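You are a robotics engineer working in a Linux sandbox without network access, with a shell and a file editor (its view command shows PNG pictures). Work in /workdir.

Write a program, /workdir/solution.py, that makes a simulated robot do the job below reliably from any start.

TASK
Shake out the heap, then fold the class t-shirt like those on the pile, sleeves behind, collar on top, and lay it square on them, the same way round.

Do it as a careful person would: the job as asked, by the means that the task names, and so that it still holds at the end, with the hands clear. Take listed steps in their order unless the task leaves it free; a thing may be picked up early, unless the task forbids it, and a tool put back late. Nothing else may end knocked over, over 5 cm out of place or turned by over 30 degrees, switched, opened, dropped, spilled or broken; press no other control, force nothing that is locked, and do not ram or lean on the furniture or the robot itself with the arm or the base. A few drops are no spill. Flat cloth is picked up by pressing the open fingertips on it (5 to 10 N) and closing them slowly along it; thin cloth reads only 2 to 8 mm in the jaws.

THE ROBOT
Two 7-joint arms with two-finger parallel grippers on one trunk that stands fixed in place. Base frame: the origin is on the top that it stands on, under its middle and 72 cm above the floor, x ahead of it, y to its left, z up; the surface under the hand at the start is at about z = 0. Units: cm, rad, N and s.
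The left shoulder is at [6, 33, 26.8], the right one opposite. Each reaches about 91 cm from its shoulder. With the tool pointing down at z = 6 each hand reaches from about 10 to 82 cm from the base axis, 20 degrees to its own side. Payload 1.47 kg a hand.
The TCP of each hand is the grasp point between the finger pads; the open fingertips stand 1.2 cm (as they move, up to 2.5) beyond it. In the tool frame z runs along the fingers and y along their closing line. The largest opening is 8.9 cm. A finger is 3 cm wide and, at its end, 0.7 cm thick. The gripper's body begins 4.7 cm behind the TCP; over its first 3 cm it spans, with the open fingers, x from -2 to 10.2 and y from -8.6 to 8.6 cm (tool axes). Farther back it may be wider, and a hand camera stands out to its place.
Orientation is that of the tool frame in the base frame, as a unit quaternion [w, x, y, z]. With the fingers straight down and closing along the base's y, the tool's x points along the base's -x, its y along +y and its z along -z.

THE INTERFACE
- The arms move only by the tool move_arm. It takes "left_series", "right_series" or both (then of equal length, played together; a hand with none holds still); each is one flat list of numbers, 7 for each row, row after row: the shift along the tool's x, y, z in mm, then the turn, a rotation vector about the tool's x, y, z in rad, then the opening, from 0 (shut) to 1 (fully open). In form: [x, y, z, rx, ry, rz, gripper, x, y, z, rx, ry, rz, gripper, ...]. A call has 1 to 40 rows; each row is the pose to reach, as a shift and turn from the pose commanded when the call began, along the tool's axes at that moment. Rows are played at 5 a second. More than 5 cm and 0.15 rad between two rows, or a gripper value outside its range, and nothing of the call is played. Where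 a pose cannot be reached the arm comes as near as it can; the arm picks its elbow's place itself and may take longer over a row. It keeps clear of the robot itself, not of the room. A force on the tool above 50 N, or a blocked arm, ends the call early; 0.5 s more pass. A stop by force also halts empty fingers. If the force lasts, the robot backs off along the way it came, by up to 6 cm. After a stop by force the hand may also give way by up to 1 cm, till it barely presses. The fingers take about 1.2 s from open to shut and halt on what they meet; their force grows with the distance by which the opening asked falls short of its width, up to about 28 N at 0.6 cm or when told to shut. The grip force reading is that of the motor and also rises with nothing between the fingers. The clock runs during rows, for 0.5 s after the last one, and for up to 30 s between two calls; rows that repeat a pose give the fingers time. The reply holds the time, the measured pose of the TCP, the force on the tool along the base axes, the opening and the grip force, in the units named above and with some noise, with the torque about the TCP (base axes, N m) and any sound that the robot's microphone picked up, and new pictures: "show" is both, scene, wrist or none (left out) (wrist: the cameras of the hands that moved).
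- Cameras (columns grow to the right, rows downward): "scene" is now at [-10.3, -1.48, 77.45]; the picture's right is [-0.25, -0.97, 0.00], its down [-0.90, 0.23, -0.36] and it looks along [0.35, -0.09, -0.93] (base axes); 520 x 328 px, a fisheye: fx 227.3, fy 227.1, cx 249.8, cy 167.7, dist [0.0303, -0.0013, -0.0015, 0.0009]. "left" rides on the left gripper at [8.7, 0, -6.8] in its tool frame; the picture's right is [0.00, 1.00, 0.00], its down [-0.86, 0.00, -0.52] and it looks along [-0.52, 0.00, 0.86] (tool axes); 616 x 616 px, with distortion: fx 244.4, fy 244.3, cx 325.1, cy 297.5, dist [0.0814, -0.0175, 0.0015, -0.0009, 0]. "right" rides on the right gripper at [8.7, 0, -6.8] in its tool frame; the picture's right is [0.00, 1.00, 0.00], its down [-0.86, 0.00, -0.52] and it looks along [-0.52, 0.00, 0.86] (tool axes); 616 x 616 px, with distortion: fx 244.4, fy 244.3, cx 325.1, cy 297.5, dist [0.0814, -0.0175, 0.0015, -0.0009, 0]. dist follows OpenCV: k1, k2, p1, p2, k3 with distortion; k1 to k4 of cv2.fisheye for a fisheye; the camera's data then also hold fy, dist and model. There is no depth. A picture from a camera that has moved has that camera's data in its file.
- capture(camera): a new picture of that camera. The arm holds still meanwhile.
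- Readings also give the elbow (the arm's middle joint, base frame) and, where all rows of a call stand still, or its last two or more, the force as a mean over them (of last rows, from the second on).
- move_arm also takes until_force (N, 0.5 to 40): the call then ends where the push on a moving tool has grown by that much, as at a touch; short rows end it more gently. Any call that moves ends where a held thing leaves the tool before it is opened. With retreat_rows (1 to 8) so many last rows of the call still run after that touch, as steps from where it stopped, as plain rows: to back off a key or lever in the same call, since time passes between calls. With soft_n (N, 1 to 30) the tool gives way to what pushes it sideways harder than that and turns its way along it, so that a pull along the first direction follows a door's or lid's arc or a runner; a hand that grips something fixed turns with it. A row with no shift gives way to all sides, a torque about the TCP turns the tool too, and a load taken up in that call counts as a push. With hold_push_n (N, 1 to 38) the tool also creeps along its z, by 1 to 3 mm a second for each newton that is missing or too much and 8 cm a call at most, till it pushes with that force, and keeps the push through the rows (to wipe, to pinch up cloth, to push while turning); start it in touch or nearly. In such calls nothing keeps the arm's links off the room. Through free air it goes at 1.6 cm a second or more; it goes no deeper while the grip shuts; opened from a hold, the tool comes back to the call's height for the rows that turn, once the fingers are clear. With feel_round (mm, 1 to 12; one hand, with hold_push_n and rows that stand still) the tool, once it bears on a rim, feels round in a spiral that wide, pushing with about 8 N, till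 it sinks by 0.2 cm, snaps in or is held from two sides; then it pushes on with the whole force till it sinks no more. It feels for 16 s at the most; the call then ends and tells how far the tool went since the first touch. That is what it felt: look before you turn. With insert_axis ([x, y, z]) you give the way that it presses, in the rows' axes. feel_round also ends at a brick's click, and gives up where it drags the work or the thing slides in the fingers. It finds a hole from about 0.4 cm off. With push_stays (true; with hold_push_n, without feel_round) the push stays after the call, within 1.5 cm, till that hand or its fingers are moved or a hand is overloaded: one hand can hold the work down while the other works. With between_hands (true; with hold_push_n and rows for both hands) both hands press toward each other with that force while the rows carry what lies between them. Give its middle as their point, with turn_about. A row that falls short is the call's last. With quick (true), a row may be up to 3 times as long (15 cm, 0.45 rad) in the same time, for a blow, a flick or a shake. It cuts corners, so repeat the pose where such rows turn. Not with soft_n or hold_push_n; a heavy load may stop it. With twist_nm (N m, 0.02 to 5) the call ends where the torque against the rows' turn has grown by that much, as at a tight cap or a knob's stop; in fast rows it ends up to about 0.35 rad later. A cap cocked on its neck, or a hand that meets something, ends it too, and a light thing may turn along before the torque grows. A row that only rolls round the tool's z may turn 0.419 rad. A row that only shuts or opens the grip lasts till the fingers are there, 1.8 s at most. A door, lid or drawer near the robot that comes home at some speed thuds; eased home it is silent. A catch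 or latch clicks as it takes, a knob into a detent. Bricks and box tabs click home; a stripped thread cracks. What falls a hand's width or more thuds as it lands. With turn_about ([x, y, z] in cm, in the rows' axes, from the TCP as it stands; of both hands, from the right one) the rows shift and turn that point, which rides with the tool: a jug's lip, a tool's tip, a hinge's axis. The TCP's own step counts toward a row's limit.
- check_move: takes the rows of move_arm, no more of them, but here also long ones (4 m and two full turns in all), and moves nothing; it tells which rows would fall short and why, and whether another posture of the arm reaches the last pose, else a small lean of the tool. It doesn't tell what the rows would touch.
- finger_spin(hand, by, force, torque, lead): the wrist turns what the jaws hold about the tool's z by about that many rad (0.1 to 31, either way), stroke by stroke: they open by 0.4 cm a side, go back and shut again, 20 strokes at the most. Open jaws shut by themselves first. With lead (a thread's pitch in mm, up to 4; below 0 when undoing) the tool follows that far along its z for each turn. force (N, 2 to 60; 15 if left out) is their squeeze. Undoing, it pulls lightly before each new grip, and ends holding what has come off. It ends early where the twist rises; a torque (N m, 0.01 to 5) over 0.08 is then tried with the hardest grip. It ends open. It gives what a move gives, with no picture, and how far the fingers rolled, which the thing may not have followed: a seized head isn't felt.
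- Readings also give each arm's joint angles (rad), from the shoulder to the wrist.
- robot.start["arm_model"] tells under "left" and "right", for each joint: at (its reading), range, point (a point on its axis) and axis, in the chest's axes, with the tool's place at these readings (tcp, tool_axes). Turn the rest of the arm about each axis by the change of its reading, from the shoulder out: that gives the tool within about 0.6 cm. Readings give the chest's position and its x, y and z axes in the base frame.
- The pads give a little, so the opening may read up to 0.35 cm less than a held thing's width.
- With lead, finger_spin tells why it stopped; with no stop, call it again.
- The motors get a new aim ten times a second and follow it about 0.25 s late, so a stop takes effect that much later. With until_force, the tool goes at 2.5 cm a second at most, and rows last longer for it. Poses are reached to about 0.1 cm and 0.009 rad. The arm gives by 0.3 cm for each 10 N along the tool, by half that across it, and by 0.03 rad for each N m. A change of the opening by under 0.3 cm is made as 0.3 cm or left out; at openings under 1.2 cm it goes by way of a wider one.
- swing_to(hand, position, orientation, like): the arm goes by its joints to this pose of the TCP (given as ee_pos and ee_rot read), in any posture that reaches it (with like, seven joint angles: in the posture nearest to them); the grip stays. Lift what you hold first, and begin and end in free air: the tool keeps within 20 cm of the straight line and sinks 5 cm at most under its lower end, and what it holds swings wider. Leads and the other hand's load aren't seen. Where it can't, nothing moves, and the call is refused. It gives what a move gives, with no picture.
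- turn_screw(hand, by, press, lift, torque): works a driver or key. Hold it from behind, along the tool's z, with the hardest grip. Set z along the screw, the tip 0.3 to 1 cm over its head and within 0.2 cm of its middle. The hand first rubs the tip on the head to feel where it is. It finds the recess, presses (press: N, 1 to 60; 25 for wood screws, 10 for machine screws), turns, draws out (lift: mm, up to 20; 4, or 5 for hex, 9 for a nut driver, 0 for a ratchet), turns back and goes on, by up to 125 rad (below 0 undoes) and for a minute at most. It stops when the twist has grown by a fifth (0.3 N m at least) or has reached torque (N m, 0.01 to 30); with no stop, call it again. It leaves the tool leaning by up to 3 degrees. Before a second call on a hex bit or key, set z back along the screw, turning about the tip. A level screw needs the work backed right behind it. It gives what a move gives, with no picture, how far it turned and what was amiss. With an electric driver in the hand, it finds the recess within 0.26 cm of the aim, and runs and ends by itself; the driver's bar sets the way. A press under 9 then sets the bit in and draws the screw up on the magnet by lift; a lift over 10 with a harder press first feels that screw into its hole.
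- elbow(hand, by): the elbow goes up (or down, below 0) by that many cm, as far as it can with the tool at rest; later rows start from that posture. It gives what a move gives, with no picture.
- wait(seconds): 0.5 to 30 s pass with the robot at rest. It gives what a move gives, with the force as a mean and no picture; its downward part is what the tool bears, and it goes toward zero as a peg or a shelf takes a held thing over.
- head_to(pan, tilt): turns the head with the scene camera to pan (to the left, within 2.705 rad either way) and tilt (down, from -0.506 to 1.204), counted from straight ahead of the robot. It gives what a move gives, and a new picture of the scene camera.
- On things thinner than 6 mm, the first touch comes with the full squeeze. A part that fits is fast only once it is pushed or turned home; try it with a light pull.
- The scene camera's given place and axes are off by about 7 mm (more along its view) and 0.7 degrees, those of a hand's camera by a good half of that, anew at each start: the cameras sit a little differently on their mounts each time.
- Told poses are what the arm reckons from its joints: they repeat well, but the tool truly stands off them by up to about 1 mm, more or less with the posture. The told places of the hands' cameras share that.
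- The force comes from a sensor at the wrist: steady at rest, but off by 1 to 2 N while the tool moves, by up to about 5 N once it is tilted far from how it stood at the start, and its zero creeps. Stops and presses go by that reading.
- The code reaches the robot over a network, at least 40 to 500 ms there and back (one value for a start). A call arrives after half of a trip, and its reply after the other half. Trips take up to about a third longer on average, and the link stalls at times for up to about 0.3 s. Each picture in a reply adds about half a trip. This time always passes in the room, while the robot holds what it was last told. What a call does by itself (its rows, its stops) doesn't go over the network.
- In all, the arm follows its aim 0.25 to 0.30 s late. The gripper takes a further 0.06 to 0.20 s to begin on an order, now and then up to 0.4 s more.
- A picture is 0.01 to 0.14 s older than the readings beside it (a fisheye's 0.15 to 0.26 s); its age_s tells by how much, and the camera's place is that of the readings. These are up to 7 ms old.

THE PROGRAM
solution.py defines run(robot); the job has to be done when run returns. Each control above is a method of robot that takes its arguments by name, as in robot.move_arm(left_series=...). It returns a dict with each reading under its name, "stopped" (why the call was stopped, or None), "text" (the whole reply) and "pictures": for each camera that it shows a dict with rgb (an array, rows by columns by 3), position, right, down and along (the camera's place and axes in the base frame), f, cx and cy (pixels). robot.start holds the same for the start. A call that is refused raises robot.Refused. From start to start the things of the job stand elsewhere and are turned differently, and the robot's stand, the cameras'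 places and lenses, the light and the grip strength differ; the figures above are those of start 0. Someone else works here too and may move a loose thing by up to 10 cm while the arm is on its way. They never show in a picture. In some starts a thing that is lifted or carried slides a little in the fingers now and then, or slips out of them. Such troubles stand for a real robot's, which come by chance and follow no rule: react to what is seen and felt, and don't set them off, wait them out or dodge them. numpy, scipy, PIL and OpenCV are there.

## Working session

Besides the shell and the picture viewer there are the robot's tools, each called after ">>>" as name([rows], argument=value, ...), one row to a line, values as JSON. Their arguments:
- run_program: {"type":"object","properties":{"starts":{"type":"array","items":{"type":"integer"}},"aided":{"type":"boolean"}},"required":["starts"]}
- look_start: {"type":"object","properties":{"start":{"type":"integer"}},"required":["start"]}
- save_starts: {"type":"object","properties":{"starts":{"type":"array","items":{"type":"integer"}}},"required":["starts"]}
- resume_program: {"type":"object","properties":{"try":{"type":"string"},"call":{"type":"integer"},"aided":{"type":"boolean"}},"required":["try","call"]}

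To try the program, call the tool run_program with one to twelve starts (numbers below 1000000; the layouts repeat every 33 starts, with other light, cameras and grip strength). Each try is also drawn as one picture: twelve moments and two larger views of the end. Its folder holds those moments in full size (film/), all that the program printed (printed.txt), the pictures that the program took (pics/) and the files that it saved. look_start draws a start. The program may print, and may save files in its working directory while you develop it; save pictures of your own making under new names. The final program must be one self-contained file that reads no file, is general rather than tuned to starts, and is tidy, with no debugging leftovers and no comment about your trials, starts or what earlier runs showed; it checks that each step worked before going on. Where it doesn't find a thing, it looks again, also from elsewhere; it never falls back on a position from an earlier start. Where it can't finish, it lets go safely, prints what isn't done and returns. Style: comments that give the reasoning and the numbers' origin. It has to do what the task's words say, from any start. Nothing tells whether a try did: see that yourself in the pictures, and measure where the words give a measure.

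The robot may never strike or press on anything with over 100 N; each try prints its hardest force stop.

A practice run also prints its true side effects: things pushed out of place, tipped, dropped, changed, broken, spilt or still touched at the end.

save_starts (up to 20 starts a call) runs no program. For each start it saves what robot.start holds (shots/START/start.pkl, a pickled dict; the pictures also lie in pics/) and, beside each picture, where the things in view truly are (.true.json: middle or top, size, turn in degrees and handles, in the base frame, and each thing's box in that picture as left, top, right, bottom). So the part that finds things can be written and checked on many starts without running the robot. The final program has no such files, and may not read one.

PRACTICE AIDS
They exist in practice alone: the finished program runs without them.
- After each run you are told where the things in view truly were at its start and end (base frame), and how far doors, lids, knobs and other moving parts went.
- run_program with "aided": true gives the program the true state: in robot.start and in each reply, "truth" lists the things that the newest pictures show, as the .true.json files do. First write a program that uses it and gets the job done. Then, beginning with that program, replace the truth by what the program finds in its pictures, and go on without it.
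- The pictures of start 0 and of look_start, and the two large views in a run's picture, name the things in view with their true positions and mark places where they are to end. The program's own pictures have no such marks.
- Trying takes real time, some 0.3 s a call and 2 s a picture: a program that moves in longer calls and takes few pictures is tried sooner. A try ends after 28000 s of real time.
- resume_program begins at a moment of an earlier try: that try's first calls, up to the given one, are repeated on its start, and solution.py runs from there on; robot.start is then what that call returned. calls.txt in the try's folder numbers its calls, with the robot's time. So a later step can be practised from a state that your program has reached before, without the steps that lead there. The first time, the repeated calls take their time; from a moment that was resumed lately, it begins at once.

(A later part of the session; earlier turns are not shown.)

```bash
cd /workdir; cat src/e_eyes.py src/f_open.py
```

```text
# ---------------------------------------------------------------- looking about

def patch(back, front, half):
    """Points over a rectangle in a frame."""
    return np.array([(a, b) for a in np.linspace(back, front, 7) for b in np.linspace(-half, half, 7)])


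class Eyes(Hands):
    def in_the_way(self, *hands):
        """The mast below the head, the arms' pedestals and these arms, with 1.5 cm for the model's error."""
        arms = [arm_balls(h, self.where(h)) + [0, 0, 0, 1.5] if h in hands else arm_balls(h, self.where(h))[ON_PEDESTAL]
                for h in HANDS]
        return np.concatenate(arms + [MAST_BALLS[MAST_BALLS[:, 2] < 58]])

    def look_round(self, turn=0.0):
        """Three pictures with the head bent down as far as it goes cover the whole table."""
        pans = (2.2, 0.0, -2.2) if self.now["head pan, tilt"][0] > 0 else (-2.2, 0.0, 2.2)
        pictures = {pan: self.call("head_to", pan=pan + turn, tilt=1.2)["pictures"]["scene"] for pan in pans}
        return [(pictures[pan], self.in_the_way(*HANDS)) for pan in (0.0, -2.2, 2.2)]

    def cloth_on_table(self, sights):
        """The points of every piece of cloth that the head's pictures show on the table, but for a known pile."""
        view = View(sights, (0, 0), height=3.0, half=84.0, cell=0.5, pile=self.room.pile)
        return [view.grid.xy[piece] for piece in view.pieces(self.room.table.inside(view.grid.xy) > -4)]

    def viewpoint(self, points, hands, level=0.0):
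        """The hand, and its pose, whose camera shows most of points; and the share that it shows."""
        points, middle, best = at_height(points, level), points.mean(0), (-np.inf, None, None, 0.0)
        shifts = np.r_[[[0, 0]], 7 * along(QUARTERS), 14 * along(QUARTERS + np.pi / 4), 21 * along(QUARTERS)]
        poses = np.array([pose(at_height(middle + shift - 3 * along(turn), z + level), turn, opening=PINCH_SPAN)
                          for shift in shifts for z in (23, 33) for turn in EIGHTHS])
        forward = along(poses[:, TURN])
        eyes = poses[:, TIP] + at_height(8.7 * forward, 6.8 + FINGER)
        rays = points - eyes[:, None]
        ahead = np.sum(rays[..., :2] * forward[:, None], -1) / -rays[..., 2]
        aside = np.sum(rays[..., :2] * left_of(forward)[:, None], -1) / -rays[..., 2]
        in_field = (ahead < 0.34) & (ahead > -0.66) & (np.abs(aside) < 0.9)  # tangents of the field above the fingers
        slant = np.hypot(ahead, aside).mean(1)
        blocks = self.in_the_way(*self.holding)
        for hand in hands:
            now, own = self.where(hand), facing(hand, poses[:, None])[:, 0]
            cost = (0.15 * slant + 0.002 * own[:, Z] + 0.01 * np.abs(own - now)[:, TURN]
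                    + 0.0005 * np.linalg.norm((own - now)[:, TIP], axis=1))
            usable = np.flatnonzero(self.margins({hand: own}).min(-1) > 1.5)
            for k in usable[np.argsort(cost[usable] - in_field[usable].mean(1))][:25]:
                share = np.mean(in_field[k] & ~behind(eyes[k], points, blocks))
                if share - cost[k] > best[0]:
                    best = (share - cost[k], hand, own[k], share)
        return best[1:]

    def photograph(self, hand, q):
        self.travel({hand: q})
        return self.picture(hand)

    def look(self, expected, level=0.5, whole=True, needed=True):
        """The shirt from above, near the expected points, as a View with its mask and points."""
        sights, wanted, middle, pile = [], expected, expected.mean(0), self.room.pile
        for _ in range(3):
            hand, q, share = self.viewpoint(wanted, [h for h in HANDS if h not in self.holding])
            if share < 0.3 and (sights or not hand):
                break
            sights.append((self.photograph(hand, q), self.in_the_way(OTHER[hand])))
            view = View(sights, middle, level, half=40.0, pile=pile)
            pieces = view.pieces(self.room.table.inside(view.grid.xy) > -8)
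            if not pieces and not needed:
                return None
            if not pieces:
                raise Setback("the shirt is not where it was expected")
            nearness = np.exp(-np.sum((view.grid.xy - middle) ** 2, -1) / 400)
            view.of(max(pieces, key=lambda piece: nearness[piece].sum()))
            # Where the cloth runs out of the picture, another one is taken.
            beyond = (ndimage.distance_transform_edt(~view.mask) < 3) & ~view.seen & (pile.outside(view.grid.xy) > 2.5)
            if not whole or view.area(beyond) < 2:
                break
            wanted = view.grid.xy[(ndimage.distance_transform_edt(~beyond) < 16) & ~view.seen][::40]
        if not sights:
            raise Setback("no hand can be brought over the shirt")
        return view

    def overhead(self, middle):
        """A hand, and its pose for a picture of a pile that stands there."""
        hand, q, _ = self.viewpoint(middle + 14 * along(np.arange(12) * np.pi / 6), HANDS, level=3.0)
        if not hand:
            raise Setback("no hand can be brought over the pile")
        return hand, q

    def height_by_sight(self, first, hand, middle):
        """A second picture, a hand's width from the first: the top lies at the height where they agree."""
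        q, spots = self.where(hand), Grid(middle, 7.0, 0.2).xy
        steps = [{hand: q + pose([at_height(9 * along(angle), 0)])} for angle in q[TURN] + QUARTERS[1::2]]
        second = self.photograph(hand, self.choose(steps, tries=0)[1][hand][0])

        def agreement(z):
            a, b = (log_colours(pic, at_height(spots, z))[0].reshape(-1, 3) for pic in (first, second))
            return np.corrcoef((a - a.mean(0)).ravel(), (b - b.mean(0)).ravel())[0, 1]

        return max(np.arange(1, 16, 0.2), key=agreement)

    def height_by_touch(self, pile):
        """Sight is up to 2 cm out, which is too much for laying cloth on the pile."""
        spot = pile.frame.place([[0, 0, pile.height + 0.5]])
        _, ways, room = self.choose([{h: facing(h, pose(spot, turn))} for h in HANDS for turn in EIGHTHS], give=AT_PINCH)
        if room < -1:
            return pile.height + 1
        self.touch_down(at_row(ways, 0))
        return self.where(*ways)[Z] if self.now["stopped"] else pile.height

    @staticmethod
    def top_view(pic, middle, height):
        """The piece of cloth nearest to a place, seen as lying at a height; None if the picture shows none."""
        view = View([(pic, ())], middle, height)
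        pieces = view.pieces()
        if not pieces:
            return None
        return view.of(min(pieces, key=lambda piece: np.linalg.norm(view.grid.xy[piece].mean(0) - middle)))

    def measure_pile(self, middle, height=None):
        """The pile near a place; None if what lies there is no square thing with a print."""
        for _ in range(3):
            hand, q = self.overhead(middle)
            pic = self.photograph(hand, q)
            level = height or self.height_by_sight(pic, hand, middle)
            view = self.top_view(pic, middle, level)
            if not view:
                return None
            centre, angle, length, width = box(view.points)
            if np.linalg.norm(centre - middle) < 5 and view.seen[ndimage.binary_dilation(view.mask, iterations=2)].all():
                if view.area(hull(view.mask)) < 0.88 * length * width or not view.shows_print():
                    return None
                # The print is on the chest, so it lies toward the fold and away from the collar.
                if (view.picture.mean(0) - centre) @ along(angle) > 0:
                    angle += np.pi
                pile = Pile(Frame(centre, wrap(angle)), length, width, level)
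                if not height:
                    # Everything in the picture scales with its distance from the camera.
                    self.room.pile, eye = pile, pic["position"]
                    height = self.height_by_touch(pile)
                    scale = (eye[2] - height) / (eye[2] - level)
                    pile = Pile(Frame(eye[:2] + scale * (centre - eye[:2]), wrap(angle)), scale * length, scale * width, height)
                return pile
            middle = view.points.mean(0)
        return None

    def survey(self):
        """Draws the arms in, then finds the table and the pile; returns the head's pictures."""
        self.go({h: way[1:] for h, way in self.rows_through(
            {h: self.route(h, self.where(h), self.parked(h), 43) for h in HANDS}).items()}, step=8, quick=True)
        self.set_elbows({h: self.where(h) for h in HANDS})
        for turn in (0.0, 0.4, -0.4):
            sights = self.look_round(turn)
            self.room = Room(Table(sights))
            # The pile is the squarest piece of cloth.
            for points in sorted(self.cloth_on_table(sights), key=lambda points: -len(points) / np.prod(box(points)[2:])):
                self.room.pile = self.measure_pile(points.mean(0))
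                if self.room.pile:
                    return sights
            self.travel({})
        raise Setback("no pile of folded shirts is to be seen")


# ---------------------------------------------------------------- opening the shirt out

# Tracks as (ahead, height) in a frame: what hangs is laid down behind hands that sink as fast as they advance.
DRAW = np.array([(-2.0, 47.0), (30.0, 12.0)])  # 50 cm: from a sleeve's tip to the far corner of the hem
DROP = np.array([(-2.0, 39.0), (32.0, 2.0)])  # a shirt taken just anywhere hangs 25 to 45 cm
# From the sleeves' tips it hangs 31 cm. Its hem is first dragged by 3 cm, so that it does not roll under.
SPREAD = np.array([(-10.0, 40.0), (-3.0, 31.0), (8.0, 23.0), (29.0, 1.8)])
SPAN, HEM = 41.0, 27.0  # between pinches at the sleeves' tips, and at the hem's corners
INSET = 1.6  # a pinch lies this far inside the cloth's edge
# How far the outline of shoulders and collar stands above the line between the sleeves' tips, at even steps along it.
SHOULDER_LINE = np.array([3.6, 5.3, 6.6, 8, 9, 9.1, 8.5, 9.1, 9, 8, 6.6, 5.3, 3.6])
ON_CLOTH = 0.1  # the height of one layer
IN_OR_OUT = [(a, b) for a in (0, np.pi) for b in (0, np.pi)]
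ANY_WAY = [(a, b) for a in QUARTERS for b in QUARTERS]


def beside(track, aside=0.0, turn=0.0):
    """A track as a local way."""
    return pose([(ahead, aside, z) for ahead, z in track], turn)


def abreast(track, half, side, turns):
    """Local ways of both hands, the left one on the given side; turns count from facing each other."""
    return {h: beside(track, s * side * half, turn - s * side * np.pi / 2) for (h, s), turn in zip(SIDES.items(), turns)}


def swing(start, goal):
    """Ways of two hands with cloth between them: they rise first, and their distance changes evenly."""
    shares, risen = np.array([0, 0.25, 0.5, 0.75, 1]), [0.5, 0.8, 1, 1, 1]
    spans = [(poses["left"] - poses["right"])[:2] for poses in (start, goal)]
    angles = heading(spans[0]) + shares * wrap(heading(spans[1]) - heading(spans[0]))
    halves = np.interp(shares, [0, 1], np.linalg.norm(spans, axis=1))[:, None] / 2 * along(angles)
    ways = {h: resampled([start[h], goal[h]], shares) for h in HANDS}
    middles = (ways["left"] + ways["right"])[:, :2] / 2
    return {h: changed(ways[h], tip=at_height(middles + s * halves, np.interp(risen, [0, 1], [start[h][Z], goal[h][Z]])))
            for h, s in SIDES.items()}


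def chord(points, angle, apart):
    """The line between the cloth's corners to either side of a heading, as a frame across it; and its length."""
    left, right = (corner(points, along(angle + turn))[0] for turn in (apart, -apart))
    return Frame((left + right) / 2, heading(left - right) - np.pi / 2), np.linalg.norm(left - right)


def usable(plans):
    """Of {side: (margin, plan)}, the plans with the best first; leaning hands win back up to 3.5 cm of margin."""
    sides = sorted(plans, key=lambda side: -plans[side][0])
    return {side: plans[side][1] for side in sides if side == sides[0] or plans[side][0] > -3.5}


class Opener(Eyes):
    def __init__(self, robot):
        super().__init__(robot)
        self.zone, self.drawing, self.spreading = None, {}, {}
        self.fresh_starts = 0

    def find_zone(self):
        """The middle of the widest free part of the table that both hands can work on."""
        grid = Grid((0, 0), 70, 2.0)
        free = self.room.for_laying(grid.xy) > 0
        for hand in HANDS:
            q = pose(at_height(grid.xy, 7), bearing(hand, grid.xy))
            free &= self.room.for_arms({hand: q}).min(-1) > -5
        return grid.xy[np.unravel_index(np.argmax(ndimage.distance_transform_edt(free)), free.shape)]

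    def hanging_at(self, ahead):
        """A cost for frames: the lack of room for a shirt that hangs across them there."""
        line = [(ahead, aside) for aside in np.linspace(-16, 16, 7)]
        return lambda frames: np.maximum(1 - self.room.for_hanging(frames.place(line)).min(-1), 0)

    def place_for(self, cloth, stages, cost, pinched=()):
        """The frame in the zone where cloth, given by local points, and the stages of the hands have most room.

        Cloth may hang a little over the table's edge, but not at the points that are to be pinched.
        """
        def fit(frames):
            firm = self.room.table.inside(frames.place(np.reshape(pinched, (-1, 2)))).min(-1, initial=99.0)
            return np.minimum(self.room.for_laying(frames.place(cloth)).min(-1) + 1, firm - 3)

        return self.room.best_frame(fit, cloth.mean(0), stages, self.zone, 20, cost)

    def plan_opening(self, hem_sides):
        """Places for spreading, by the side that the left hand is on; it has to get at the hem on one of hem_sides."""
        plans = {}
        for side in (1, -1):
            at_hem = side if side in hem_sides else -side
            stages = [[abreast(finer(SPREAD, 2), SPAN / 2, side, turns) for turns in IN_OR_OUT],
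                      [abreast([(INSET, ON_CLOTH)], HEM / 2, at_hem, turns) for turns in IN_OR_OUT]]
            frame, margin = self.place_for(np.r_[patch(-3, 15, 15), patch(15, 31, 22)], stages, self.hanging_at(-8),
                                           [(a, s * b) for a, b in ((1, HEM / 2), (28, SPAN / 2)) for s in (1, -1)])
            plans[side] = (margin - (at_hem != side), frame)
        self.spreading = usable(plans)
        side, frame = next(iter(self.spreading.items()))
        for hand, s in SIDES.items():
            # Best drawn toward the side where the hand will be when the shirt is spread.
            toward = frame.angle + s * side * np.pi / 2
            stages = [[{hand: beside(finer(DRAW, 2), turn=turn)} for turn in QUARTERS],
                      [{hand: beside(DRAW[1:], turn=turn), OTHER[hand]: beside([(-6, ON_CLOTH), (1, ON_CLOTH)], turn=other)}
                       for turn in QUARTERS[::2] for other in QUARTERS[1::2]]]
            self.drawing[hand] = self.place_for(patch(-9, 32, 8), stages, lambda frames: np.abs(wrap(frames.angle - toward)))[0]

    def grips(self, hand, tip, outward, inset=INSET):
        """One-pose ways that pinch a corner, each with a cost: the jaws take it best closing along the way out."""
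        place = self.room.table.onto(tip - inset * outward)
        moved, place = np.linalg.norm(tip - place) - inset, at_height([place], ON_CLOTH)
        return [(facing(hand, pose(place, heading(outward) + turn)), 1.2 * np.cos(turn) ** 2 + 0.5 * moved) for turn in EIGHTHS]

    def take_corner(self, corners, inward, inset=INSET, span=PINCH_SPAN):
        """Pinches one of the corners, the first if there is room, with a free hand; returns that hand."""
        options, costs = zip(*[({hand: way}, cost + 1.5 * rank) for hand in HANDS if hand not in self.holding
                               for rank, place in enumerate(corners) for way, cost in self.grips(hand, *place, inset)])
        _, ways, room = self.choose(options, costs, AT_PINCH)
        if room < -1:
            raise Setback("no hand has room at the shirt's corner")
        self.pinch(ways, span, inward)
        return next(iter(ways))

    def draw_out(self, hand, track):
        """Shakes the hanging shirt and lays it out lengthwise, so that what hung lowest lies farthest back."""
        frame, track = self.drawing[hand], np.vstack([(track[0, 0], DRAW[0, 1] + 2), finer(track, 4)])
        options = [frame.ways({hand: beside(track, turn=turn)}) for turn in EIGHTHS]
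        # With its camera away from the far end, the hand leaves most room for the other one.
        way = self.choose(options, 0.5 * (1 - np.cos(EIGHTHS)))[1][hand]
        self.travel({hand: way[0]}, height=DRAW[0, 1] + 6)
        self.shake(along(frame.angle))
        self.move({hand: way[1:]})

    def take_diagonal(self, view):
        """What hangs lowest is a true corner; hung by that, the lowest is the corner diagonally across."""
        angle = box(view.points)[1]
        ends = [corner(view.points, along(angle + turn)) for turn in QUARTERS[[0, 2, 1, 3]]]
        first, self.fresh_starts = self.fresh_starts % 4, self.fresh_starts + 1  # another end each time
        hand = self.take_corner(ends[first:] + ends[:first], view.points.mean(0), inset=2.5, span=4.0)
        self.draw_out(hand, DROP)
        for _ in range(3):
            frame, held = self.drawing[hand], self.where(hand)
            if held[Z] > DROP[1, 1] + 2:
                self.move({hand: changed(held, tip=frame.place([DROP[1, 0], 0, DROP[1, 1]]))})
            self.let_go(hand)
            view = self.look(frame.place(patch(0, 34, 10)))
            hand = self.take_corner([farthest(view.points, frame.place([60, 0]))], view.points.mean(0))
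            self.draw_out(hand, DRAW)
            frame = self.drawing[hand]
            view = self.look(frame.place(patch(-12, 14, 9)), whole=False, needed=False)
            if view and frame.local(view.points)[:, 0].min() < 3:
                points = view.points[frame.local(view.points)[:, 0] < 15]
                self.take_corner([farthest(points, frame.place([40, 0]))], points.mean(0))
                return
        raise Setback("the shirt does not hang out to its full length")

    def spreading_ways(self, now, side):
        """From the hands' poses now to the shirt stretched and laid down; and the room on those ways."""
        frame, line = self.spreading[side], (now["left"] - now["right"])[:2]
        options = []
        for turns in ANY_WAY:
            wide = frame.ways(abreast(finer(SPREAD, 2), SPAN / 2, side, turns))
            slack = {h: changed(wide[h][0], tip=frame.place(way[0, TIP]))
                     for h, way in abreast(SPREAD[:1], min(np.linalg.norm(line), SPAN - 7) / 2, side, turns).items()}
            options.append(joined(swing(now, slack), wide))
        # A hand that turns otherwise than the line between the hands twists its corner.
        swung = wrap(frame.angle + side * np.pi / 2 - heading(line))
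        return self.choose(options, [0.3 * sum(abs(ways[h][-1, TURN] - now[h][TURN] - swung) for h in HANDS) for ways in options])[1:]

    def spread(self, sides):
        """Stretches the shirt between the hands, shakes it and lays it down, on the first of sides that has room.

        Returns the view of it, the frame that it was laid in, and where the hands let go.
        """
        for side in sides:
            ways, room = self.spreading_ways({h: self.where(h) for h in HANDS}, side)
            if room > -2:
                frame = self.spreading[side]
                self.lay_down(ways, frame)
                return self.look(frame.place(patch(-4, 31, 21))), frame, [way[-1, :2] for way in ways.values()]
        raise Setback("there is no room to lift the shirt with both hands")

    def lay_down(self, ways, frame):
        """Plays ways that begin with a swing and go on along a track, stretching and shaking the shirt between."""
        self.move(at_row(ways, slice(5)))
        ways = self.stretch(at_row(ways, slice(5, None)))
        self.shake(along(frame.angle))
        self.move(at_row(ways, slice(1, None)))
        self.let_go(*HANDS)

    def take_sleeves(self, view, tips):
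        """Pinches the sleeves' tips; returns the side on which to spread the shirt print up, None without room."""
        middle, plans = view.points.mean(0), []
        for pair in (tips, tips[::-1]):
            options, costs = zip(*[({"left": left, "right": right}, left_cost + right_cost)
                                   for left, left_cost in self.grips("left", *pair[0])
                                   for right, right_cost in self.grips("right", *pair[1])])
            _, ways, room = self.choose(options, costs, AT_PINCH)
            grips = at_row(ways, 0)
            # The shirt comes to lie as it lies now if the left hand stays on the same side of it.
            taken = np.sign(left_of((pair[0][0] + pair[1][0]) / 2 - middle) @ (pair[0][0] - pair[1][0]))
            for side in self.spreading if room > -1 else ():
                onward, way_room = self.spreading_ways(grips, side)
                if way_room > -1.8:
                    print_up = (side == taken) == view.shows_print(4)
                    plans.append((min(room, way_room, 1) - 1.5 * crossed(ways) + 5 * print_up, side, joined(ways, onward)))
        if not plans:
            return None
        _, side, ways = max(plans, key=lambda plan: plan[0])
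        self.pinch(ways, inward=middle)
        return side

    def sleeve_tips(self, points, to_collar):
        """They lie farthest out at 70 degrees from the way to the collar; a hand, 5 cm thick, has to get at them."""
        points = points[self.room.table.from_walls(points) > 3.5]
        return [corner(points, along(to_collar + turn)) for turn in (1.22, -1.22)] if len(points) else None

    def find_sleeves(self, view):
        """The sleeves' tips, if the outline between two corners is that of the shoulders."""
        points, found = view.points[::3], []
        for angle in np.arange(36) * np.pi / 18:
            line, span = chord(points, angle, 1.2)
            heights = edges(line.local(points)[:, ::-1], np.linspace(-0.4, 0.4, len(SHOULDER_LINE)) * span)[1]
            misfit = np.mean(np.abs(heights - SHOULDER_LINE) + 0.35 * np.abs(heights - heights[::-1])) + 0.15 * abs(span - SPAN - 3.5)
            if misfit < 2.5:
                found.append((misfit, line))
        if not found:
            return None
        line = min(found, key=lambda entry: entry[0])[1]
        return self.sleeve_tips(view.points[line.local(view.points)[:, 0] > -6], line.angle)

    @staticmethod
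    def guess_sleeves(view, frame, held):
        """Where the sleeves' tips would be if the shirt was spread by a sleeve and the far corner of its hem.

        It trails its other sleeve, which lies nearer to the hem's corner: so they are that tip and the far end.
        """
        tip = corner(view.points, -along(frame.angle))
        far_end = max(held, key=lambda place: np.linalg.norm(place - tip[0]))
        near = view.points[np.linalg.norm(view.points - far_end, axis=1) < 6]
        return [farthest(near, view.points.mean(0)), tip] if len(near) else None

    @staticmethod
    def find_hem(view):
        """A straight edge of the hem's length with square corners, as a frame toward the collar and that length."""
        points, found = view.points, []
        for angle in np.arange(24) * np.pi / 12 if view.area(view.mask) > 0.7 * HEM ** 2 else ():
            edge, length = chord(points, angle, 0.75 * np.pi)
            local = edge.local(points)
            if not HEM - 3 < length < HEM + 4.7 or local[:, 0].max() < 16:
                continue
            outline = edges(local[:, ::-1], np.linspace(-0.42, 0.42, 13) * length)[0]
            sides = np.abs(edges(local, (3, 6, 9)) * [[-1], [1]] - length / 2)
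            # A hem may bulge, but has no notch like a side under its sleeve; one of its corners may lie folded.
            if -3.3 < outline.min() and outline.max() < 0.9 and sides.max(1).min() < 2.5 and sides.max() < 5.5:
                found.append((np.abs(outline).mean() + sides.mean() + 0.2 * abs(length - HEM - 3.5), edge, length))
        return min(found, key=lambda hem: hem[0])[1:] if found else None
```

```bash
cd /workdir; cat src/g_lay.py src/h_fold.py
```

```text
# ---------------------------------------------------------------- laying it flat

# Tracks for the hem. The first pose is for shaking; then the collar is brought to the table, which it meets
# at the frame's origin, and the shirt is laid down over 39 cm. Far out the hands cannot be held so high:
# there the shirt hangs down beside the table and is drawn up over its edge.
FROM_ABOVE = np.array([(6, 44.3), (-2, 43.3), (1, 39.3), (10, 30.3), (19, 21.3), (39, 0.5)])
OVER_EDGE = np.array([(18, 44.3), (6, 41.3), (-4, 30.3), (-4, 26.3), (8, 19.3), (39, 0.5)])
HALF_SHIRT = np.array([(2, 4), (4, 14), (6, 17.5), (8, 21), (15, 19), (15, 15), (21, 15), (27, 15), (33, 15), (39, 15), (39, 5)])
SLEEVE = 14.0  # from the line of a side's fold to the sleeve's end
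SHIRT = np.r_[HALF_SHIRT, HALF_SHIRT * [1, -1], patch(5, 37, 9)]  # its points as it is laid


def squared(points, frame, first=0.15, last=0.85):
    """The frame set on the cloth's rear edge and along its middle line; and the cloth's length and width.

    The middle line is taken between these shares of its length.
    """
    local = frame.local(points)
    stations = local[:, 0].min() + np.ptp(local[:, 0]) * np.linspace(first, last, 9)
    right, left = edges(local, stations)
    slope, offset = np.polyfit(stations, (left + right) / 2, 1)
    frame, width = Frame(frame.place([0, offset]), frame.angle + np.arctan(slope)), np.median(left - right)
    back, front = edges(frame.local(points)[:, ::-1], np.linspace(-0.4, 0.4, 9) * width)
    return Frame(frame.place([np.nanmedian(back), 0]), frame.angle), np.nanmax(front) - np.nanmedian(back), width


def tuck(start, inward, high, beyond=0.0):
    """A local way that folds cloth under along the ridge in the pinch.

    The hand rises at 45 degrees over the part that stays, till the rest hangs free. It comes back the same way,
    so the rest is laid down first. At the end the fingers lean, so that the ridge falls outward when let go.
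    """
    heights = high * np.array([0, 0.25, 0.5, 0.75, 1, 0.8, 0.6, 0.4, 0.25, 0.12, 0])
    return_share = np.clip(np.arange(-4, 7) / 6, 0, 1)
    xy = start + np.outer(heights - beyond * return_share, inward)
    z = np.maximum(heights + 0.3 * return_share, np.r_[ON_CLOTH, [0.9] * 10])
    return pose(at_height(xy, z), heading(inward) + np.pi / 2, np.outer(0.3 * np.minimum(1.5 * return_share, 1), inward))


def either_way(first, second, apart=False):
    """The options of giving two local ways to the hands; if they work close together, with the cameras outward."""
    turns = [[np.pi * (along(way[0, TURN]) @ (other - way)[0, :2] > 0)] if apart else [0, np.pi]
             for way, other in ((first, second), (second, first))]
    return [dict(zip(hands, (first + pose(turn=a), second + pose(turn=b))))
            for hands in (HANDS, HANDS[::-1]) for a in turns[0] for b in turns[1]]


class Layer(Opener):
    def __init__(self, robot):
        super().__init__(robot)
        self.laying = {}

    def plan_laying(self):
        """Places for the shirt to lie flat and be folded, by the side that the left hand is on as it is laid."""
        half = self.room.pile.width / 2 - 1
        # The folds as they will lie in the frame of a lay, by the lowest and the highest pose of the hands.
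        folds = [either_way(*(tuck((a, s * half), (0, -s), SLEEVE)[[0, 4]] for a in (3.5, 38))) for s in (1, -1)]
        folds.append(either_way(*(tuck((22, s * (half - 1.5)), (-1, 0), 19)[[0, 4]] for s in (1, -1)), apart=True))
        pinched = [(a, s * b) for a, b in ((4.5, half), (39, HEM / 2)) for s in (1, -1)]

        def plan(side, track):
            def cost(frames):
                over_table = self.room.table.inside(frames.place([(-3, b) for b in np.linspace(-11, 11, 5)])).max(-1) + 0.5
                return self.hanging_at(-3)(frames) + (track is OVER_EDGE) * np.maximum(over_table, 0)

            stages = [[abreast(track, HEM / 2, side, turns) for turns in IN_OR_OUT]]
            frame, margin = self.place_for(SHIRT, stages + folds, cost, pinched)
            return margin - cost(frame), (frame, track)

        self.laying = usable({side: max(plan(side, FROM_ABOVE), plan(side, OVER_EDGE), key=lambda found: found[0])
                              for side in (1, -1)})

    def lay_by_hem(self, edge, length):
        """Lifts the shirt by the corners of its hem, shakes it and lays it down; returns the frame, None without room.

        The same face stays up: turned over, the hem would lie doubled where the fingers held it.
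        """
        half, options, frames = length / 2 - 1.9, [], []
        corners = edge.local(self.room.table.onto(edge.place([(INSET, half), (INSET, -half)])))
        for side, (frame, track) in self.laying.items():
            for turns in IN_OR_OUT:
                start = abreast([(corners[:, 0].max(), ON_CLOTH)], half, -side, turns)
                start = edge.ways({h: changed(way, tip=[way[0, 0], np.clip(way[0, 1], *corners[::-1, 1]), ON_CLOTH])
                                   for h, way in start.items()})
                slack = frame.ways(abreast(track[:1], min(np.ptp(corners[:, 1]), HEM) / 2 - 0.5, side, turns))
                lay = joined(slack, frame.ways(abreast(finer(track, 2), HEM / 2, side, turns)))
                for h in HANDS:
                    lay[h] = changed(lay[h], turn=start[h][0, TURN] + wrap(lay[h][0, TURN] - start[h][0, TURN]))
                ways = joined(start, swing(at_row(start, 0), at_row(lay, 0)), at_row(lay, slice(1, None)))
                options.append({h: facing(h, way) for h, way in ways.items()})
                frames.append(frame)
        k, ways, room = self.choose(options, give=from_pinch(len(options[0]["left"])))
        if room < -2.5:
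            return None
        self.pinch(ways, inward=edge.place([15, 0]))
        self.lay_down(at_row(ways, slice(1, None)), frames[k])
        return frames[k]

    def lies_flat(self, view, laid):
        """The shirt's frame on its hem and its width, if it lies as it was laid, smooth and with the print up."""
        hem = self.find_hem(view)
        if not hem or abs(wrap(hem[0].angle - laid.angle - np.pi)) > 0.4 or not view.shows_print():
            return None
        frame, length, width = squared(view.points, hem[0], 0.08, 0.5)
        right, left = edges(frame.local(view.points), np.linspace(0.05, 0.85, 17) * length)
        outer = np.array([left, -right]) - width / 2
        # A T-shirt is about 1.35 times as long as its body is wide. A doubled sleeve does no harm:
        # it falls open when it hangs.
        whole = 1.22 < length / width < 1.48 and np.abs(outer[:, :10]).max() < 2.5 and outer[:, 10:].min() > -4
        if whole and abs(width - HEM - 3.5) < 2.5 and abs(frame.local(view.picture)[:, 1].mean()) < 2.5:
            return frame, width
        return None

    def lay_flat(self, view):
        """From any heap to the shirt lying flat with its print up; returns the view, and what lies_flat gives.

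        Spread by its sleeves, the shirt has a straight hem; laid by that, it lies flat.
        """
        guess, covered, by_sleeves = None, 0.0, 0
        for _ in range(8):
            hem, tips = self.find_hem(view), self.find_sleeves(view)
            # With a corner of the hem folded in, or with the print down, it is better taken by the sleeves first.
            if hem and (by_sleeves or not tips or (hem[1] > HEM + 1.5 and view.shows_print(4))):
                laid = self.lay_by_hem(*hem)
                if laid:
                    view, by_sleeves = self.look(laid.place(SHIRT)), 0
                    flat = self.lies_flat(view, laid)
                    if flat:
                        return view, *flat
                tips = self.find_sleeves(view) or self.sleeve_tips(view.points, laid.angle + np.pi if laid else hem[0].angle)
            side = by_sleeves < 3 and (tips or guess) and self.take_sleeves(view, tips or guess)
            by_sleeves += 1
            if not side:
                self.take_diagonal(view)
                covered, by_sleeves = 0.0, 0
            view, frame, held = self.spread([side] if side else self.spreading)
            # As long as each spreading opens it further, there is no need to begin anew.
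            guess = self.guess_sleeves(view, frame, held) if view.area(view.mask) > 1.08 * covered else None
            covered = view.area(view.mask)
        raise Setback("the shirt does not come to lie flat")


# ---------------------------------------------------------------- folding

# Soft cloth that is turned over by its edge stays doubled where the fingers held it. So each fold is pinched
# along its own line instead, and what lies beyond is tucked under.
SIDE_SPAN = 3.5
DEEP_SPAN = 6.0  # so wide a pinch raises a ridge that takes in the layers below
SIDE_INSET = 1.9  # such a pinch lies this far inside the side, so that all of the 3 cm wide fingers is on cloth
ROUNDING = 1.5  # the pile's top is seen this much shorter and narrower than its rounded sides stand


def straight(stations, places):
    """How far places lie at most from a straight line over stations."""
    return np.abs(places - np.polyval(np.polyfit(stations, places, 1), stations)).max() if np.isfinite(places).all() else np.inf


def collar_middle(points, picture):
    """The second coordinate midway between the collar's tips, which stand 5 cm to either side of the print."""
    guide = picture[:, 1].mean()
    shoulders = [points[np.abs(points[:, 1] - guide - b) < 3.3] for b in (5.3, -5.3)]
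    tips = [part[part[:, 0] > part[:, 0].max() - 0.5, 1].mean() if len(part) else guide for part in shoulders]
    return np.clip(np.mean(tips), guide - 1, guide + 1)


class Folder(Layer):
    def tuck_under(self, frame, options, span):
        """Pinches with both hands and plays the option, of local tucks, that has most room."""
        _, ways, room = self.choose([frame.ways(option) for option in options], give=from_pinch(11), enough=1.5, tries=8)
        if room < -2:
            raise Setback("the hands have no room to fold the shirt")
        self.pinch(ways, span, lifted=at_row(ways, 1))
        self.move(at_row(ways, slice(2, 5)), step=3)
        self.move(at_row(ways, slice(5, None)), step=2)
        self.let_go(*HANDS, span=span)

    def fold_side(self, view, frame, side, at_hem, at_collar):
        """Tucks one side under with its sleeve; returns the view of the shirt.

        The pinches lie at_hem from the other side's edge, and at_collar from the middle of the collar.
        """
        for _ in range(2):
            local = frame.local(view.points) * [1, side]
            back, top = np.percentile(local[:, 0], [1, 100])
            collar = collar_middle(local, frame.local(view.picture) * [1, side])
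            lines = np.array([np.mean(edges(local, back + np.array([3, 5, 7]))[0]) + at_hem, collar + at_collar])
            # The fingers, 3 cm wide, stand just inside the hem, and inside the shoulder's slope.
            ends = edges(local[:, ::-1], lines + [0, SIDE_SPAN / 2])
            starts = np.array([(ends[0, 0] + 2, side * lines[0]), (ends[1, 1] - 1.7, side * lines[1])])
            if not np.isfinite(starts).all():
                break
            starts = frame.local(self.room.table.onto(frame.place(starts)))
            self.tuck_under(frame, either_way(*(tuck(start, (0, -side), SLEEVE) for start in starts)), SIDE_SPAN)
            view = self.look(frame.place(patch(back, top, 16)), level=0.8)
            if not view.shows_print():
                break
            stations = np.linspace(back + 3, top - 6, 12)
            other, folded = edges(frame.local(view.points) * [1, side], stations)
            if straight(stations, folded) < 1.2 and abs(np.mean((folded - other)[:4]) - at_hem) < 2:
                return view
        raise Setback("a side of the shirt does not stay folded under")

    def fold_in_half(self, view, frame):
        """Tucks the lower half under the chest; returns where the packet should lie, heading toward its fold."""
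        frame, length, _ = squared(view.points, frame)
        fold = length - self.room.pile.length - ROUNDING - 0.9  # the bend takes some of the length
        right, left = np.mean(edges(frame.local(view.points), fold + np.array([-1, 0, 1])), 1)
        # A doubled hem falls open by up to 2.5 cm; at the end the packet is drawn straight by 1 cm.
        ways = [tuck((fold, b), (1, 0), max(fold, 18.5), 1.0) for b in (left - SIDE_INSET, right + SIDE_INSET)]
        self.tuck_under(frame, either_way(*ways, apart=True), DEEP_SPAN)
        return Frame(frame.place([(length + fold) / 2 - 3, 0]), frame.angle + np.pi)

    def fold(self, view, frame, width):
        # While the halves hang, the tucked sides fall open by 1 cm each at the hem and by 1.5 cm at the shoulders,
        # so the strip is made that much too narrow. The second tuck draws the first fold out by 0.8 cm.
        half = self.room.pile.width / 2
        view = self.fold_side(view, frame, 1, width / 2 + half - 1.0, half - 1.6)
        view = self.fold_side(view, frame, -1, 2 * half - 1.4, half - 0.8)
        return self.fold_in_half(view, frame)
```

```bash
cd /workdir; cat src/i_pile.py src/j_job.py; cat dev/e15.py
```

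```text
# ---------------------------------------------------------------- onto the pile

# The mast stands between the place for folding and the pile, and cloth held in two hands cannot pass it;
# held in one, the packet would fall apart. So it is pushed past the mast, lying flat, and lifted from there.
ON_PACKET = 0.6  # the height of its layers under the fingers
FOLD_INSET = 2.5  # the pinch lies this far inside the fold, with the outer finger just beyond it
# Turns of the hands there, and their costs: best with the jaws closing across the fold and the camera outward.
FOLD_TURNS = {np.pi: 0.0, 2.7: 0.3, 0.7: 1.0}
MAST_X = -5.0  # where the mast stands at the height of the wrists


class Packet:
    """The folded shirt as seen: its frame lies in the middle and heads toward the fold."""

    def __init__(self, view, near):
        frame, _, self.width = squared(view.points, near)
        back = frame.local(view.points)[:, 0].min()  # the tips of the collar
        front = np.nanmedian(edges(frame.local(view.points)[:, ::-1], np.linspace(-0.35, 0.35, 7) * self.width)[1])
        self.frame, self.length, self.view = Frame(frame.place([(back + front) / 2, 0]), frame.angle), front - back, view
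        self.cloth = patch(-self.length / 2, self.length / 2, self.width / 2)

    def faults(self, pile, slack=0.0):
        """What keeps it from passing as neatly folded, by the task's measures and slack cm more."""
        local = self.frame.local(self.view.points)
        off = np.subtract([self.length, np.ptp(np.percentile(local[:, 1], [1, 99]))], [pile.length + ROUNDING, pile.width + ROUNDING])
        beyond = np.abs(local) - [self.length / 2, self.width / 2]
        checks = {"is not of the pile's size": np.abs(off).max() < 2.5 + slack,
                  "has cloth sticking out": beyond.max() < 2.0 + slack,
                  "is not square": self.view.area(self.view.mask) > 0.85 * (self.length - slack) * (self.width - slack),
                  "is rumpled": self.view.roughness() < 11 + slack,
                  "does not show its print": self.view.shows_print()}
        return [fault for fault, passed in checks.items() if not passed]

    def holds(self, track, side, turns, lean=0.0):
        """Local ways of both hands at the ends of the fold.

        turns count from the cameras facing each other, round toward the fold; lean swings the fingertips toward the collar.
        """
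        local = self.frame.local(self.view.points)
        right, left = np.mean(edges(local, self.length / 2 - FOLD_INSET - np.array([0, 1, 2])), 1)
        half = np.fmin(np.fmax((left - right) / 2, self.width / 2 - 1.5), self.width / 2) - SIDE_INSET
        ways = abreast(track, half, side, np.multiply(turns, [side, -side]))
        return {h: changed(way, lean=np.multiply.outer(lean, [-1, 0])) for h, way in ways.items()}


class Piler(Folder):
    def __init__(self, robot):
        super().__init__(robot)
        self.last_seen = None  # the frame of the packet

    def object_to(self, faults):
        if faults:
            raise Setback("the folded shirt " + " and ".join(faults))

    def see_packet(self, near, slack=1.0):
        packet = Packet(self.look(near.place(patch(-11, 11, 10)), level=1.8), near)
        self.last_seen = packet.frame
        self.object_to(packet.faults(self.room.pile, slack))
        return packet

    def as_packet(self, view):
        """The shirt as a packet, if it was folded before and still lies so, with its print toward the fold."""
        middle, angle, length, _ = box(view.points)
        if not self.last_seen or not view.shows_print() or length > self.room.pile.length + 6:
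            return None
        packet = Packet(view, Frame(middle, max(angle + QUARTERS, key=lambda a: np.cos(a - self.last_seen.angle))))
        return packet if packet.frame.local(view.picture)[:, 0].mean() > 0 and not packet.faults(self.room.pile) else None

    def gates(self):
        """Frames in the gaps between the post and the pedestals, heading toward the pile's side of the robot."""
        for shoulder in SHOULDER.values():
            pedestal = shoulder[:2]
            middle = unit(pedestal) * (np.linalg.norm(pedestal) + POST_RADIUS - PEDESTAL_RADIUS) / 2
            yield Frame(middle, heading(left_of(pedestal) * np.sign(left_of(pedestal)[0] * self.room.pile.frame.origin[0])))

    def find_station(self, packet):
        """A gate, and a place beyond it where both hands get at the packet's fold."""
        pile, plans = self.room.pile, []
        beyond, front = np.sign(pile.frame.origin[0] - MAST_X), packet.length / 2 - FOLD_INSET
        options = [packet.holds([(front, ON_PACKET)], side, (2.7, 2.7)) for side in (1, -1)]
        for gate in self.gates():
            def fit(frames):
                way = [Frame(gate.origin + share * (frames.origin - gate.origin),
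                             gate.angle + share ** 2 * wrap(frames.angle - gate.angle)) for share in (0.4, 0.7, 1)]
                firm = self.room.table.inside(frames.place([(front, b) for b in (-6.5, 6.5)])).min(-1) - 1.5
                return np.min([self.room.for_sliding(step.place(packet.cloth)).min(-1) for step in way] + [firm], 0)

            def cost(frames):
                corners = frames.place([(front, b) for b in (-packet.width / 2, packet.width / 2)])
                wrong_side = np.maximum(3 - beyond * (corners[..., 0] - MAST_X), 0).max(-1)
                return (wrong_side + 0.7 * np.abs(wrap(frames.angle + np.pi - pile.frame.angle))
                        + 0.5 * np.abs(wrap(frames.angle - gate.angle)) + 0.04 * np.linalg.norm(frames.origin - gate.origin, axis=-1))

            station, margin = self.room.best_frame(fit, (0, 0), [options], gate.place([12, 0]), 16, cost, enough=2.5)
            plans.append((margin - cost(station), gate, station))
        return max(plans, key=lambda plan: plan[0])[1:]

    def slide(self, hand, way, force=4.0):
        """Presses the open fingertips lightly on the packet, which makes it follow them as a whole."""
        if np.linalg.norm(flange(way)[:, :2] - SHOULDER[hand][:2], axis=1).min() < 22:
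            # So close by its own base the arm has to lay its elbow over, which it keeps up in plain rows only.
            self.travel({hand: way[0] + pose(9 * UP)})
            self.set_elbow(hand, -SWIVEL)
            self.go({hand: way[:1] + pose(0.3 * UP)})
            pressing = {}
        else:
            self.touch_down({hand: way[0]})
            pressing = {"hold_push_n": force}
        for first in range(1, len(way), 4):
            if first == 1 or not pressing:
                self.play({hand: [self.where(hand)] * (5 if first == 1 else 2)}, hold_push_n=force)
            part = {hand: changed(way, tip=at_height(way, self.where(hand)[Z]))[first:first + 4]}
            if not self.go(part, step=2, **pressing) or not self.arrived(part, 3.0):
                break
        self.let_go(hand, span=way[0, OPENING])

    def push(self, packet, goals):
        """Slides the packet over the table through the frames in goals; returns it as then seen."""
        lead = 3.0  # the fingers stand this far ahead of its middle, so that they mostly pull

        def margins(ways):
            (way,) = ways.values()
            turned = np.pi * (np.cos(way[..., :1, TURN] - packet.frame.angle) < 0)
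            cloth = self.room.for_sliding(Frame(way[..., :2], way[..., TURN] + turned).place(packet.cloth - [lead, 0]))
            return np.concatenate([self.room.for_arms(ways, folded=9.5), cloth], -1)

        frames = [packet.frame] + goals
        keys = pose([at_height(frame.origin, ON_PACKET) for frame in frames], np.unwrap([frame.angle for frame in frames]), opening=7)
        way = resampled(keys, np.linspace(0, len(keys) - 1, 13))
        way[:, :2] += lead * along(way[:, TURN])
        give = np.outer([0] + [1] * 11 + [0], (2, 0, 0.2, 0, 0)) + (0, 0, 0, 0.15, 0.02)
        options = [{h: facing(h, way + pose(turn=turn))} for h in HANDS for turn in (0, np.pi)]
        ways = self.choose(options, give=give, enough=1.5, margins=margins)[1]
        if self.room.for_arms(ways, folded=9.5).min() < -2:
            raise Setback("there is no room to push the packet along")
        ((hand, way),) = ways.items()
        self.slide(hand, way)
        end = self.where(hand)
        angle = packet.frame.angle + end[TURN] - way[0, TURN]
        return self.see_packet(Frame(end[:2] - lead * along(angle), angle))

    def tow(self, packet):
        """Brings the packet through the gap between the post and a pedestal, till the hands have room to lift it.

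        Returns it as then seen, and the ways for lifting it.
        """
        gate, station = self.find_station(packet)
        for arrivals in (0, 0, 0, 1, 1, 2):
            off = np.linalg.norm(packet.frame.origin - station.origin) + 10 * abs(wrap(packet.frame.angle - station.angle))
            if off < 8:
                ways, room = self.lifting_ways(packet)
                if room > (-2 if off < 3 else -arrivals):
                    return packet, ways
            ahead, aside = gate.local(packet.frame.origin)
            if ahead > -6 or gate.local(station.origin)[0] < -17:
                goals = [station]
            elif abs(aside) < 6 and abs(wrap(packet.frame.angle - gate.angle)) < 0.35:
                goals = [Frame(gate.place([-6, 0]), gate.angle), station]
            else:
                # The mouth of the gate, or as near to it as the table allows.
                mouths = Frame(gate.place([(-17, b) for b in range(-5, 6)]), np.full(11, gate.angle))
                rooms = np.minimum(self.room.for_sliding(mouths.place(packet.cloth)).min(-1), 3)
                goals = [mouths[np.argmax(rooms - 0.1 * np.abs(np.arange(-5, 6)))]]
            packet = self.push(packet, goals)
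        raise Setback("there is no room to lift the packet onto the pile")

    def lifting_ways(self, packet):
        """The ways that lift the packet by its fold and lay it on the pile, collar first; and their room."""
        pile, start = self.room.pile, packet.frame
        target = Frame(pile.frame.origin, start.angle + wrap(pile.frame.angle + np.pi - start.angle))
        front, hang = packet.length / 2 - FOLD_INSET, packet.length - FOLD_INSET - 0.5
        shares = np.linspace(0, 1, 7)
        # Let go, the ridge in the pinches falls open, which carries the fold 1.5 cm on.
        lay = np.c_[front - 1.5 - (hang + 0.5) * (1 - shares), pile.height + 1.3 + (hang - 1) * (1 - shares)]
        lay = np.vstack([lay[0] + [0, 2.5], lay])
        # It is carried in a bow, so that what hangs keeps off the bar under the mast.
        away = pose(np.outer(10 * np.sin(np.linspace(0, np.pi, 5)), [np.sign(pile.frame.origin[0] - MAST_X), 0, 0]))
        options, costs = [], []
        for side, *turns in itertools.product((1, -1), FOLD_TURNS, FOLD_TURNS):
            lift = start.ways(packet.holds([(front, z) for z in (ON_PACKET, 4, 12, 21)], side, turns))
            # Near the mast the wrists have to stay back while the fingertips reach the collar's end.
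            for lean in (0, 0.35, 0.7, 1.0):
                end = target.ways(packet.holds(lay, side, turns, lean + (0.35 - lean) * np.r_[0, shares] ** 2))
                for h in HANDS:
                    end[h] = changed(end[h], turn=lift[h][0, TURN] + target.angle - start.angle)
                carry = swing(at_row(lift, -1), at_row(end, 0))
                ways = joined(lift, {h: way + away for h, way in carry.items()}, at_row(end, slice(1, None)))
                options.append({h: facing(h, way) for h, way in ways.items()})
                costs.append(0.5 * lean + sum(FOLD_TURNS[turn] for turn in turns))
        give = np.array([AT_PINCH] + [(0, 0, 0.2, 0.3, 0.5)] * 13 + [(0, 0, 0.12, 0.2, 0.3)] * 2)
        return self.choose(options, costs, give, enough=1.5, tries=8)[1:]

    def lift_onto_pile(self, ways):
        self.pinch(ways, DEEP_SPAN, lifted=at_row(ways, 1))
        # Close by the mast a hand may fall a little short; that is put right on the pile.
        for part, step in ((slice(2, 4), 3), (slice(4, 9), 3), (slice(9, None), 2)):
            self.move(at_row(ways, part), within=4.0, step=step)
        self.let_go(*HANDS, span=DEEP_SPAN)

    def see_on_pile(self, packet):
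        """How far the packet lies off the pile's middle, and what else is amiss.

        Its outline merges with the pile's, so its print tells where it lies.
        """
        pile = self.room.pile
        view = self.top_view(self.photograph(*self.overhead(pile.frame.origin)), pile.frame.origin, pile.height + 2.3)
        if not view or not view.shows_print():
            return np.zeros(2), ["does not show its print"]
        off = pile.frame.local(view.picture).mean(0) + packet.frame.local(packet.view.picture).mean(0)
        local = pile.frame.local(view.points)
        beyond = np.r_[local.max(0), -local.min(0)] - np.tile([pile.length + ROUNDING, pile.width + ROUNDING], 2) / 2
        checks = {"does not lie square on the pile": beyond.max() < 2.5 and np.abs(off).max() < 2.5,
                  "is not of the pile's size": (beyond[:2] + beyond[2:]).max() < 3,
                  "is rumpled": view.roughness() < 12 and len(view.picture) > 0.7 * len(packet.view.picture)}
        return off, [fault for fault, passed in checks.items() if not passed]

    def square_up(self, packet):
        """Nudges the packet to the pile's middle; returns what is still amiss."""
        pile = self.room.pile
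        off, faults = self.see_on_pile(packet)
        for _ in range(2):
            if not 1.7 < np.linalg.norm(off) < 6:
                break
            # It follows the fingers for about 70 % of their way; they stand ahead of its middle, so as to pull.
            stroke = pile.frame.place([at_height(off * (1 - share / 0.7) - 3 * unit(off), pile.height + 1) for share in (0, 1)])
            options = [{h: facing(h, pose(stroke, turn, opening=7))} for h in HANDS for turn in pile.frame.angle + QUARTERS]
            _, ways, room = self.choose(options, give=AT_PINCH)
            if room < -1:
                break
            self.slide(*next(iter(ways.items())), force=3)
            off, faults = self.see_on_pile(packet)
        return faults


# ---------------------------------------------------------------- the job

LAST_START = 1000.0  # s; no new attempt begins later, and one takes some 500 s


class Job(Piler):
    def __init__(self, robot):
        super().__init__(robot)
        self.on_pile = False

    def has_time(self):
        return self.now["t"] < LAST_START and self.setbacks < 25

    def object_to(self, faults):
        """With no time left to fold it anew, a packet with faults still goes onto the pile."""
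        if self.has_time():
            super().object_to(faults)

    def find_shirt(self, sights):
        """The view of the shirt on the table: by the head's pictures, by new ones, or by a hand's over the zone."""
        for turn in (0.0, 0.4, -0.4):
            if not sights:
                self.travel({})
            pieces = self.cloth_on_table(sights or self.look_round(turn))
            view = pieces and self.look(max(pieces, key=len)[::5], level=2.0, needed=False)
            if view:
                return view
            sights = None
        return self.look(self.zone + patch(-20, 20, 20), level=2.0)

    def put_down(self):
        """What a hand still holds up is laid out in the zone, so that it does not fall on anything."""
        try:
            high = sorted((h for h in self.holding if self.where(h)[Z] > 8), key=self.width)
            self.let_go(*(self.holding - set(high[-1:])), rise=4)
            if high:
                self.draw_out(high[-1], DROP)
        except (Setback, self.robot.Refused) as trouble:
            print("The shirt is let go where it is:", trouble)
        self.let_go(*self.holding)

    def take_off_pile(self):
        pile = self.room.pile
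        spot = pile.frame.place([[0, 0, pile.height + 1]])
        ways = self.choose([{h: facing(h, pose(spot, turn))} for h in HANDS for turn in EIGHTHS], give=AT_PINCH)[1]
        self.pinch(ways)
        self.on_pile = False
        self.draw_out(*ways, DROP)
        self.let_go(*ways)

    def prepare(self):
        """Finds the table and the pile, and the places to work at; returns the head's pictures."""
        sights = self.survey()
        self.zone = self.find_zone()
        self.plan_laying()
        self.plan_opening([-side for side in self.laying])
        return sights

    def attempt(self):
        """Does the job from what is now seen; returns what is amiss at the end."""
        if self.holding:
            self.put_down()
        if self.on_pile:
            self.take_off_pile()
        view = self.find_shirt(None if self.spreading else self.prepare())
        packet = self.as_packet(view) or self.see_packet(self.fold(*self.lay_flat(view)), slack=0.0)
        # The pile may have been moved meanwhile.
        self.room.pile = self.measure_pile(self.room.pile.frame.origin, self.room.pile.height) or self.room.pile
        packet, ways = self.tow(packet)
        self.lift_onto_pile(ways)
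        self.on_pile = True
        faults = self.square_up(packet)
        self.object_to(faults)
        return faults and "the folded shirt " + " and ".join(faults)

    def work(self):
        while True:
            try:
                return self.attempt()
            except (Setback, self.robot.Refused) as trouble:
                if not self.has_time():
                    raise
                self.setbacks += 1
                print(f"At {self.now['t']:.0f} s: {trouble}.")

    def stand_clear(self):
        if self.holding:
            self.put_down()
        if self.room:
            self.travel({})


def run(robot):
    job = Job(robot)
    for step in (job.work, job.stand_clear):
        try:
            amiss = step()
        except (Setback, robot.Refused) as trouble:
            amiss = trouble
        if amiss:
            print(f"Not done: {amiss}.")

def _lenient(self, faults):
    if faults: LOG('   FAULT', faults)
    if self.packet_size > 29 or 'does not show its print' in faults: Piler.object_to(self, faults)
Job.object_to = _lenient
after(Packet, 'faults', lambda p, r, *a: setattr(Job, 'packet_size', max(p.length, p.width)))
after(Piler, 'see_on_pile', lambda *a: setattr(Job, 'packet_size', 0))
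after(Layer, 'lies_flat', lambda j, r, *a: r and LIMIT.__setitem__(0, 5400))

@guarded
def run(robot):
    LIMIT[0] = 3400
    _run(robot)
```

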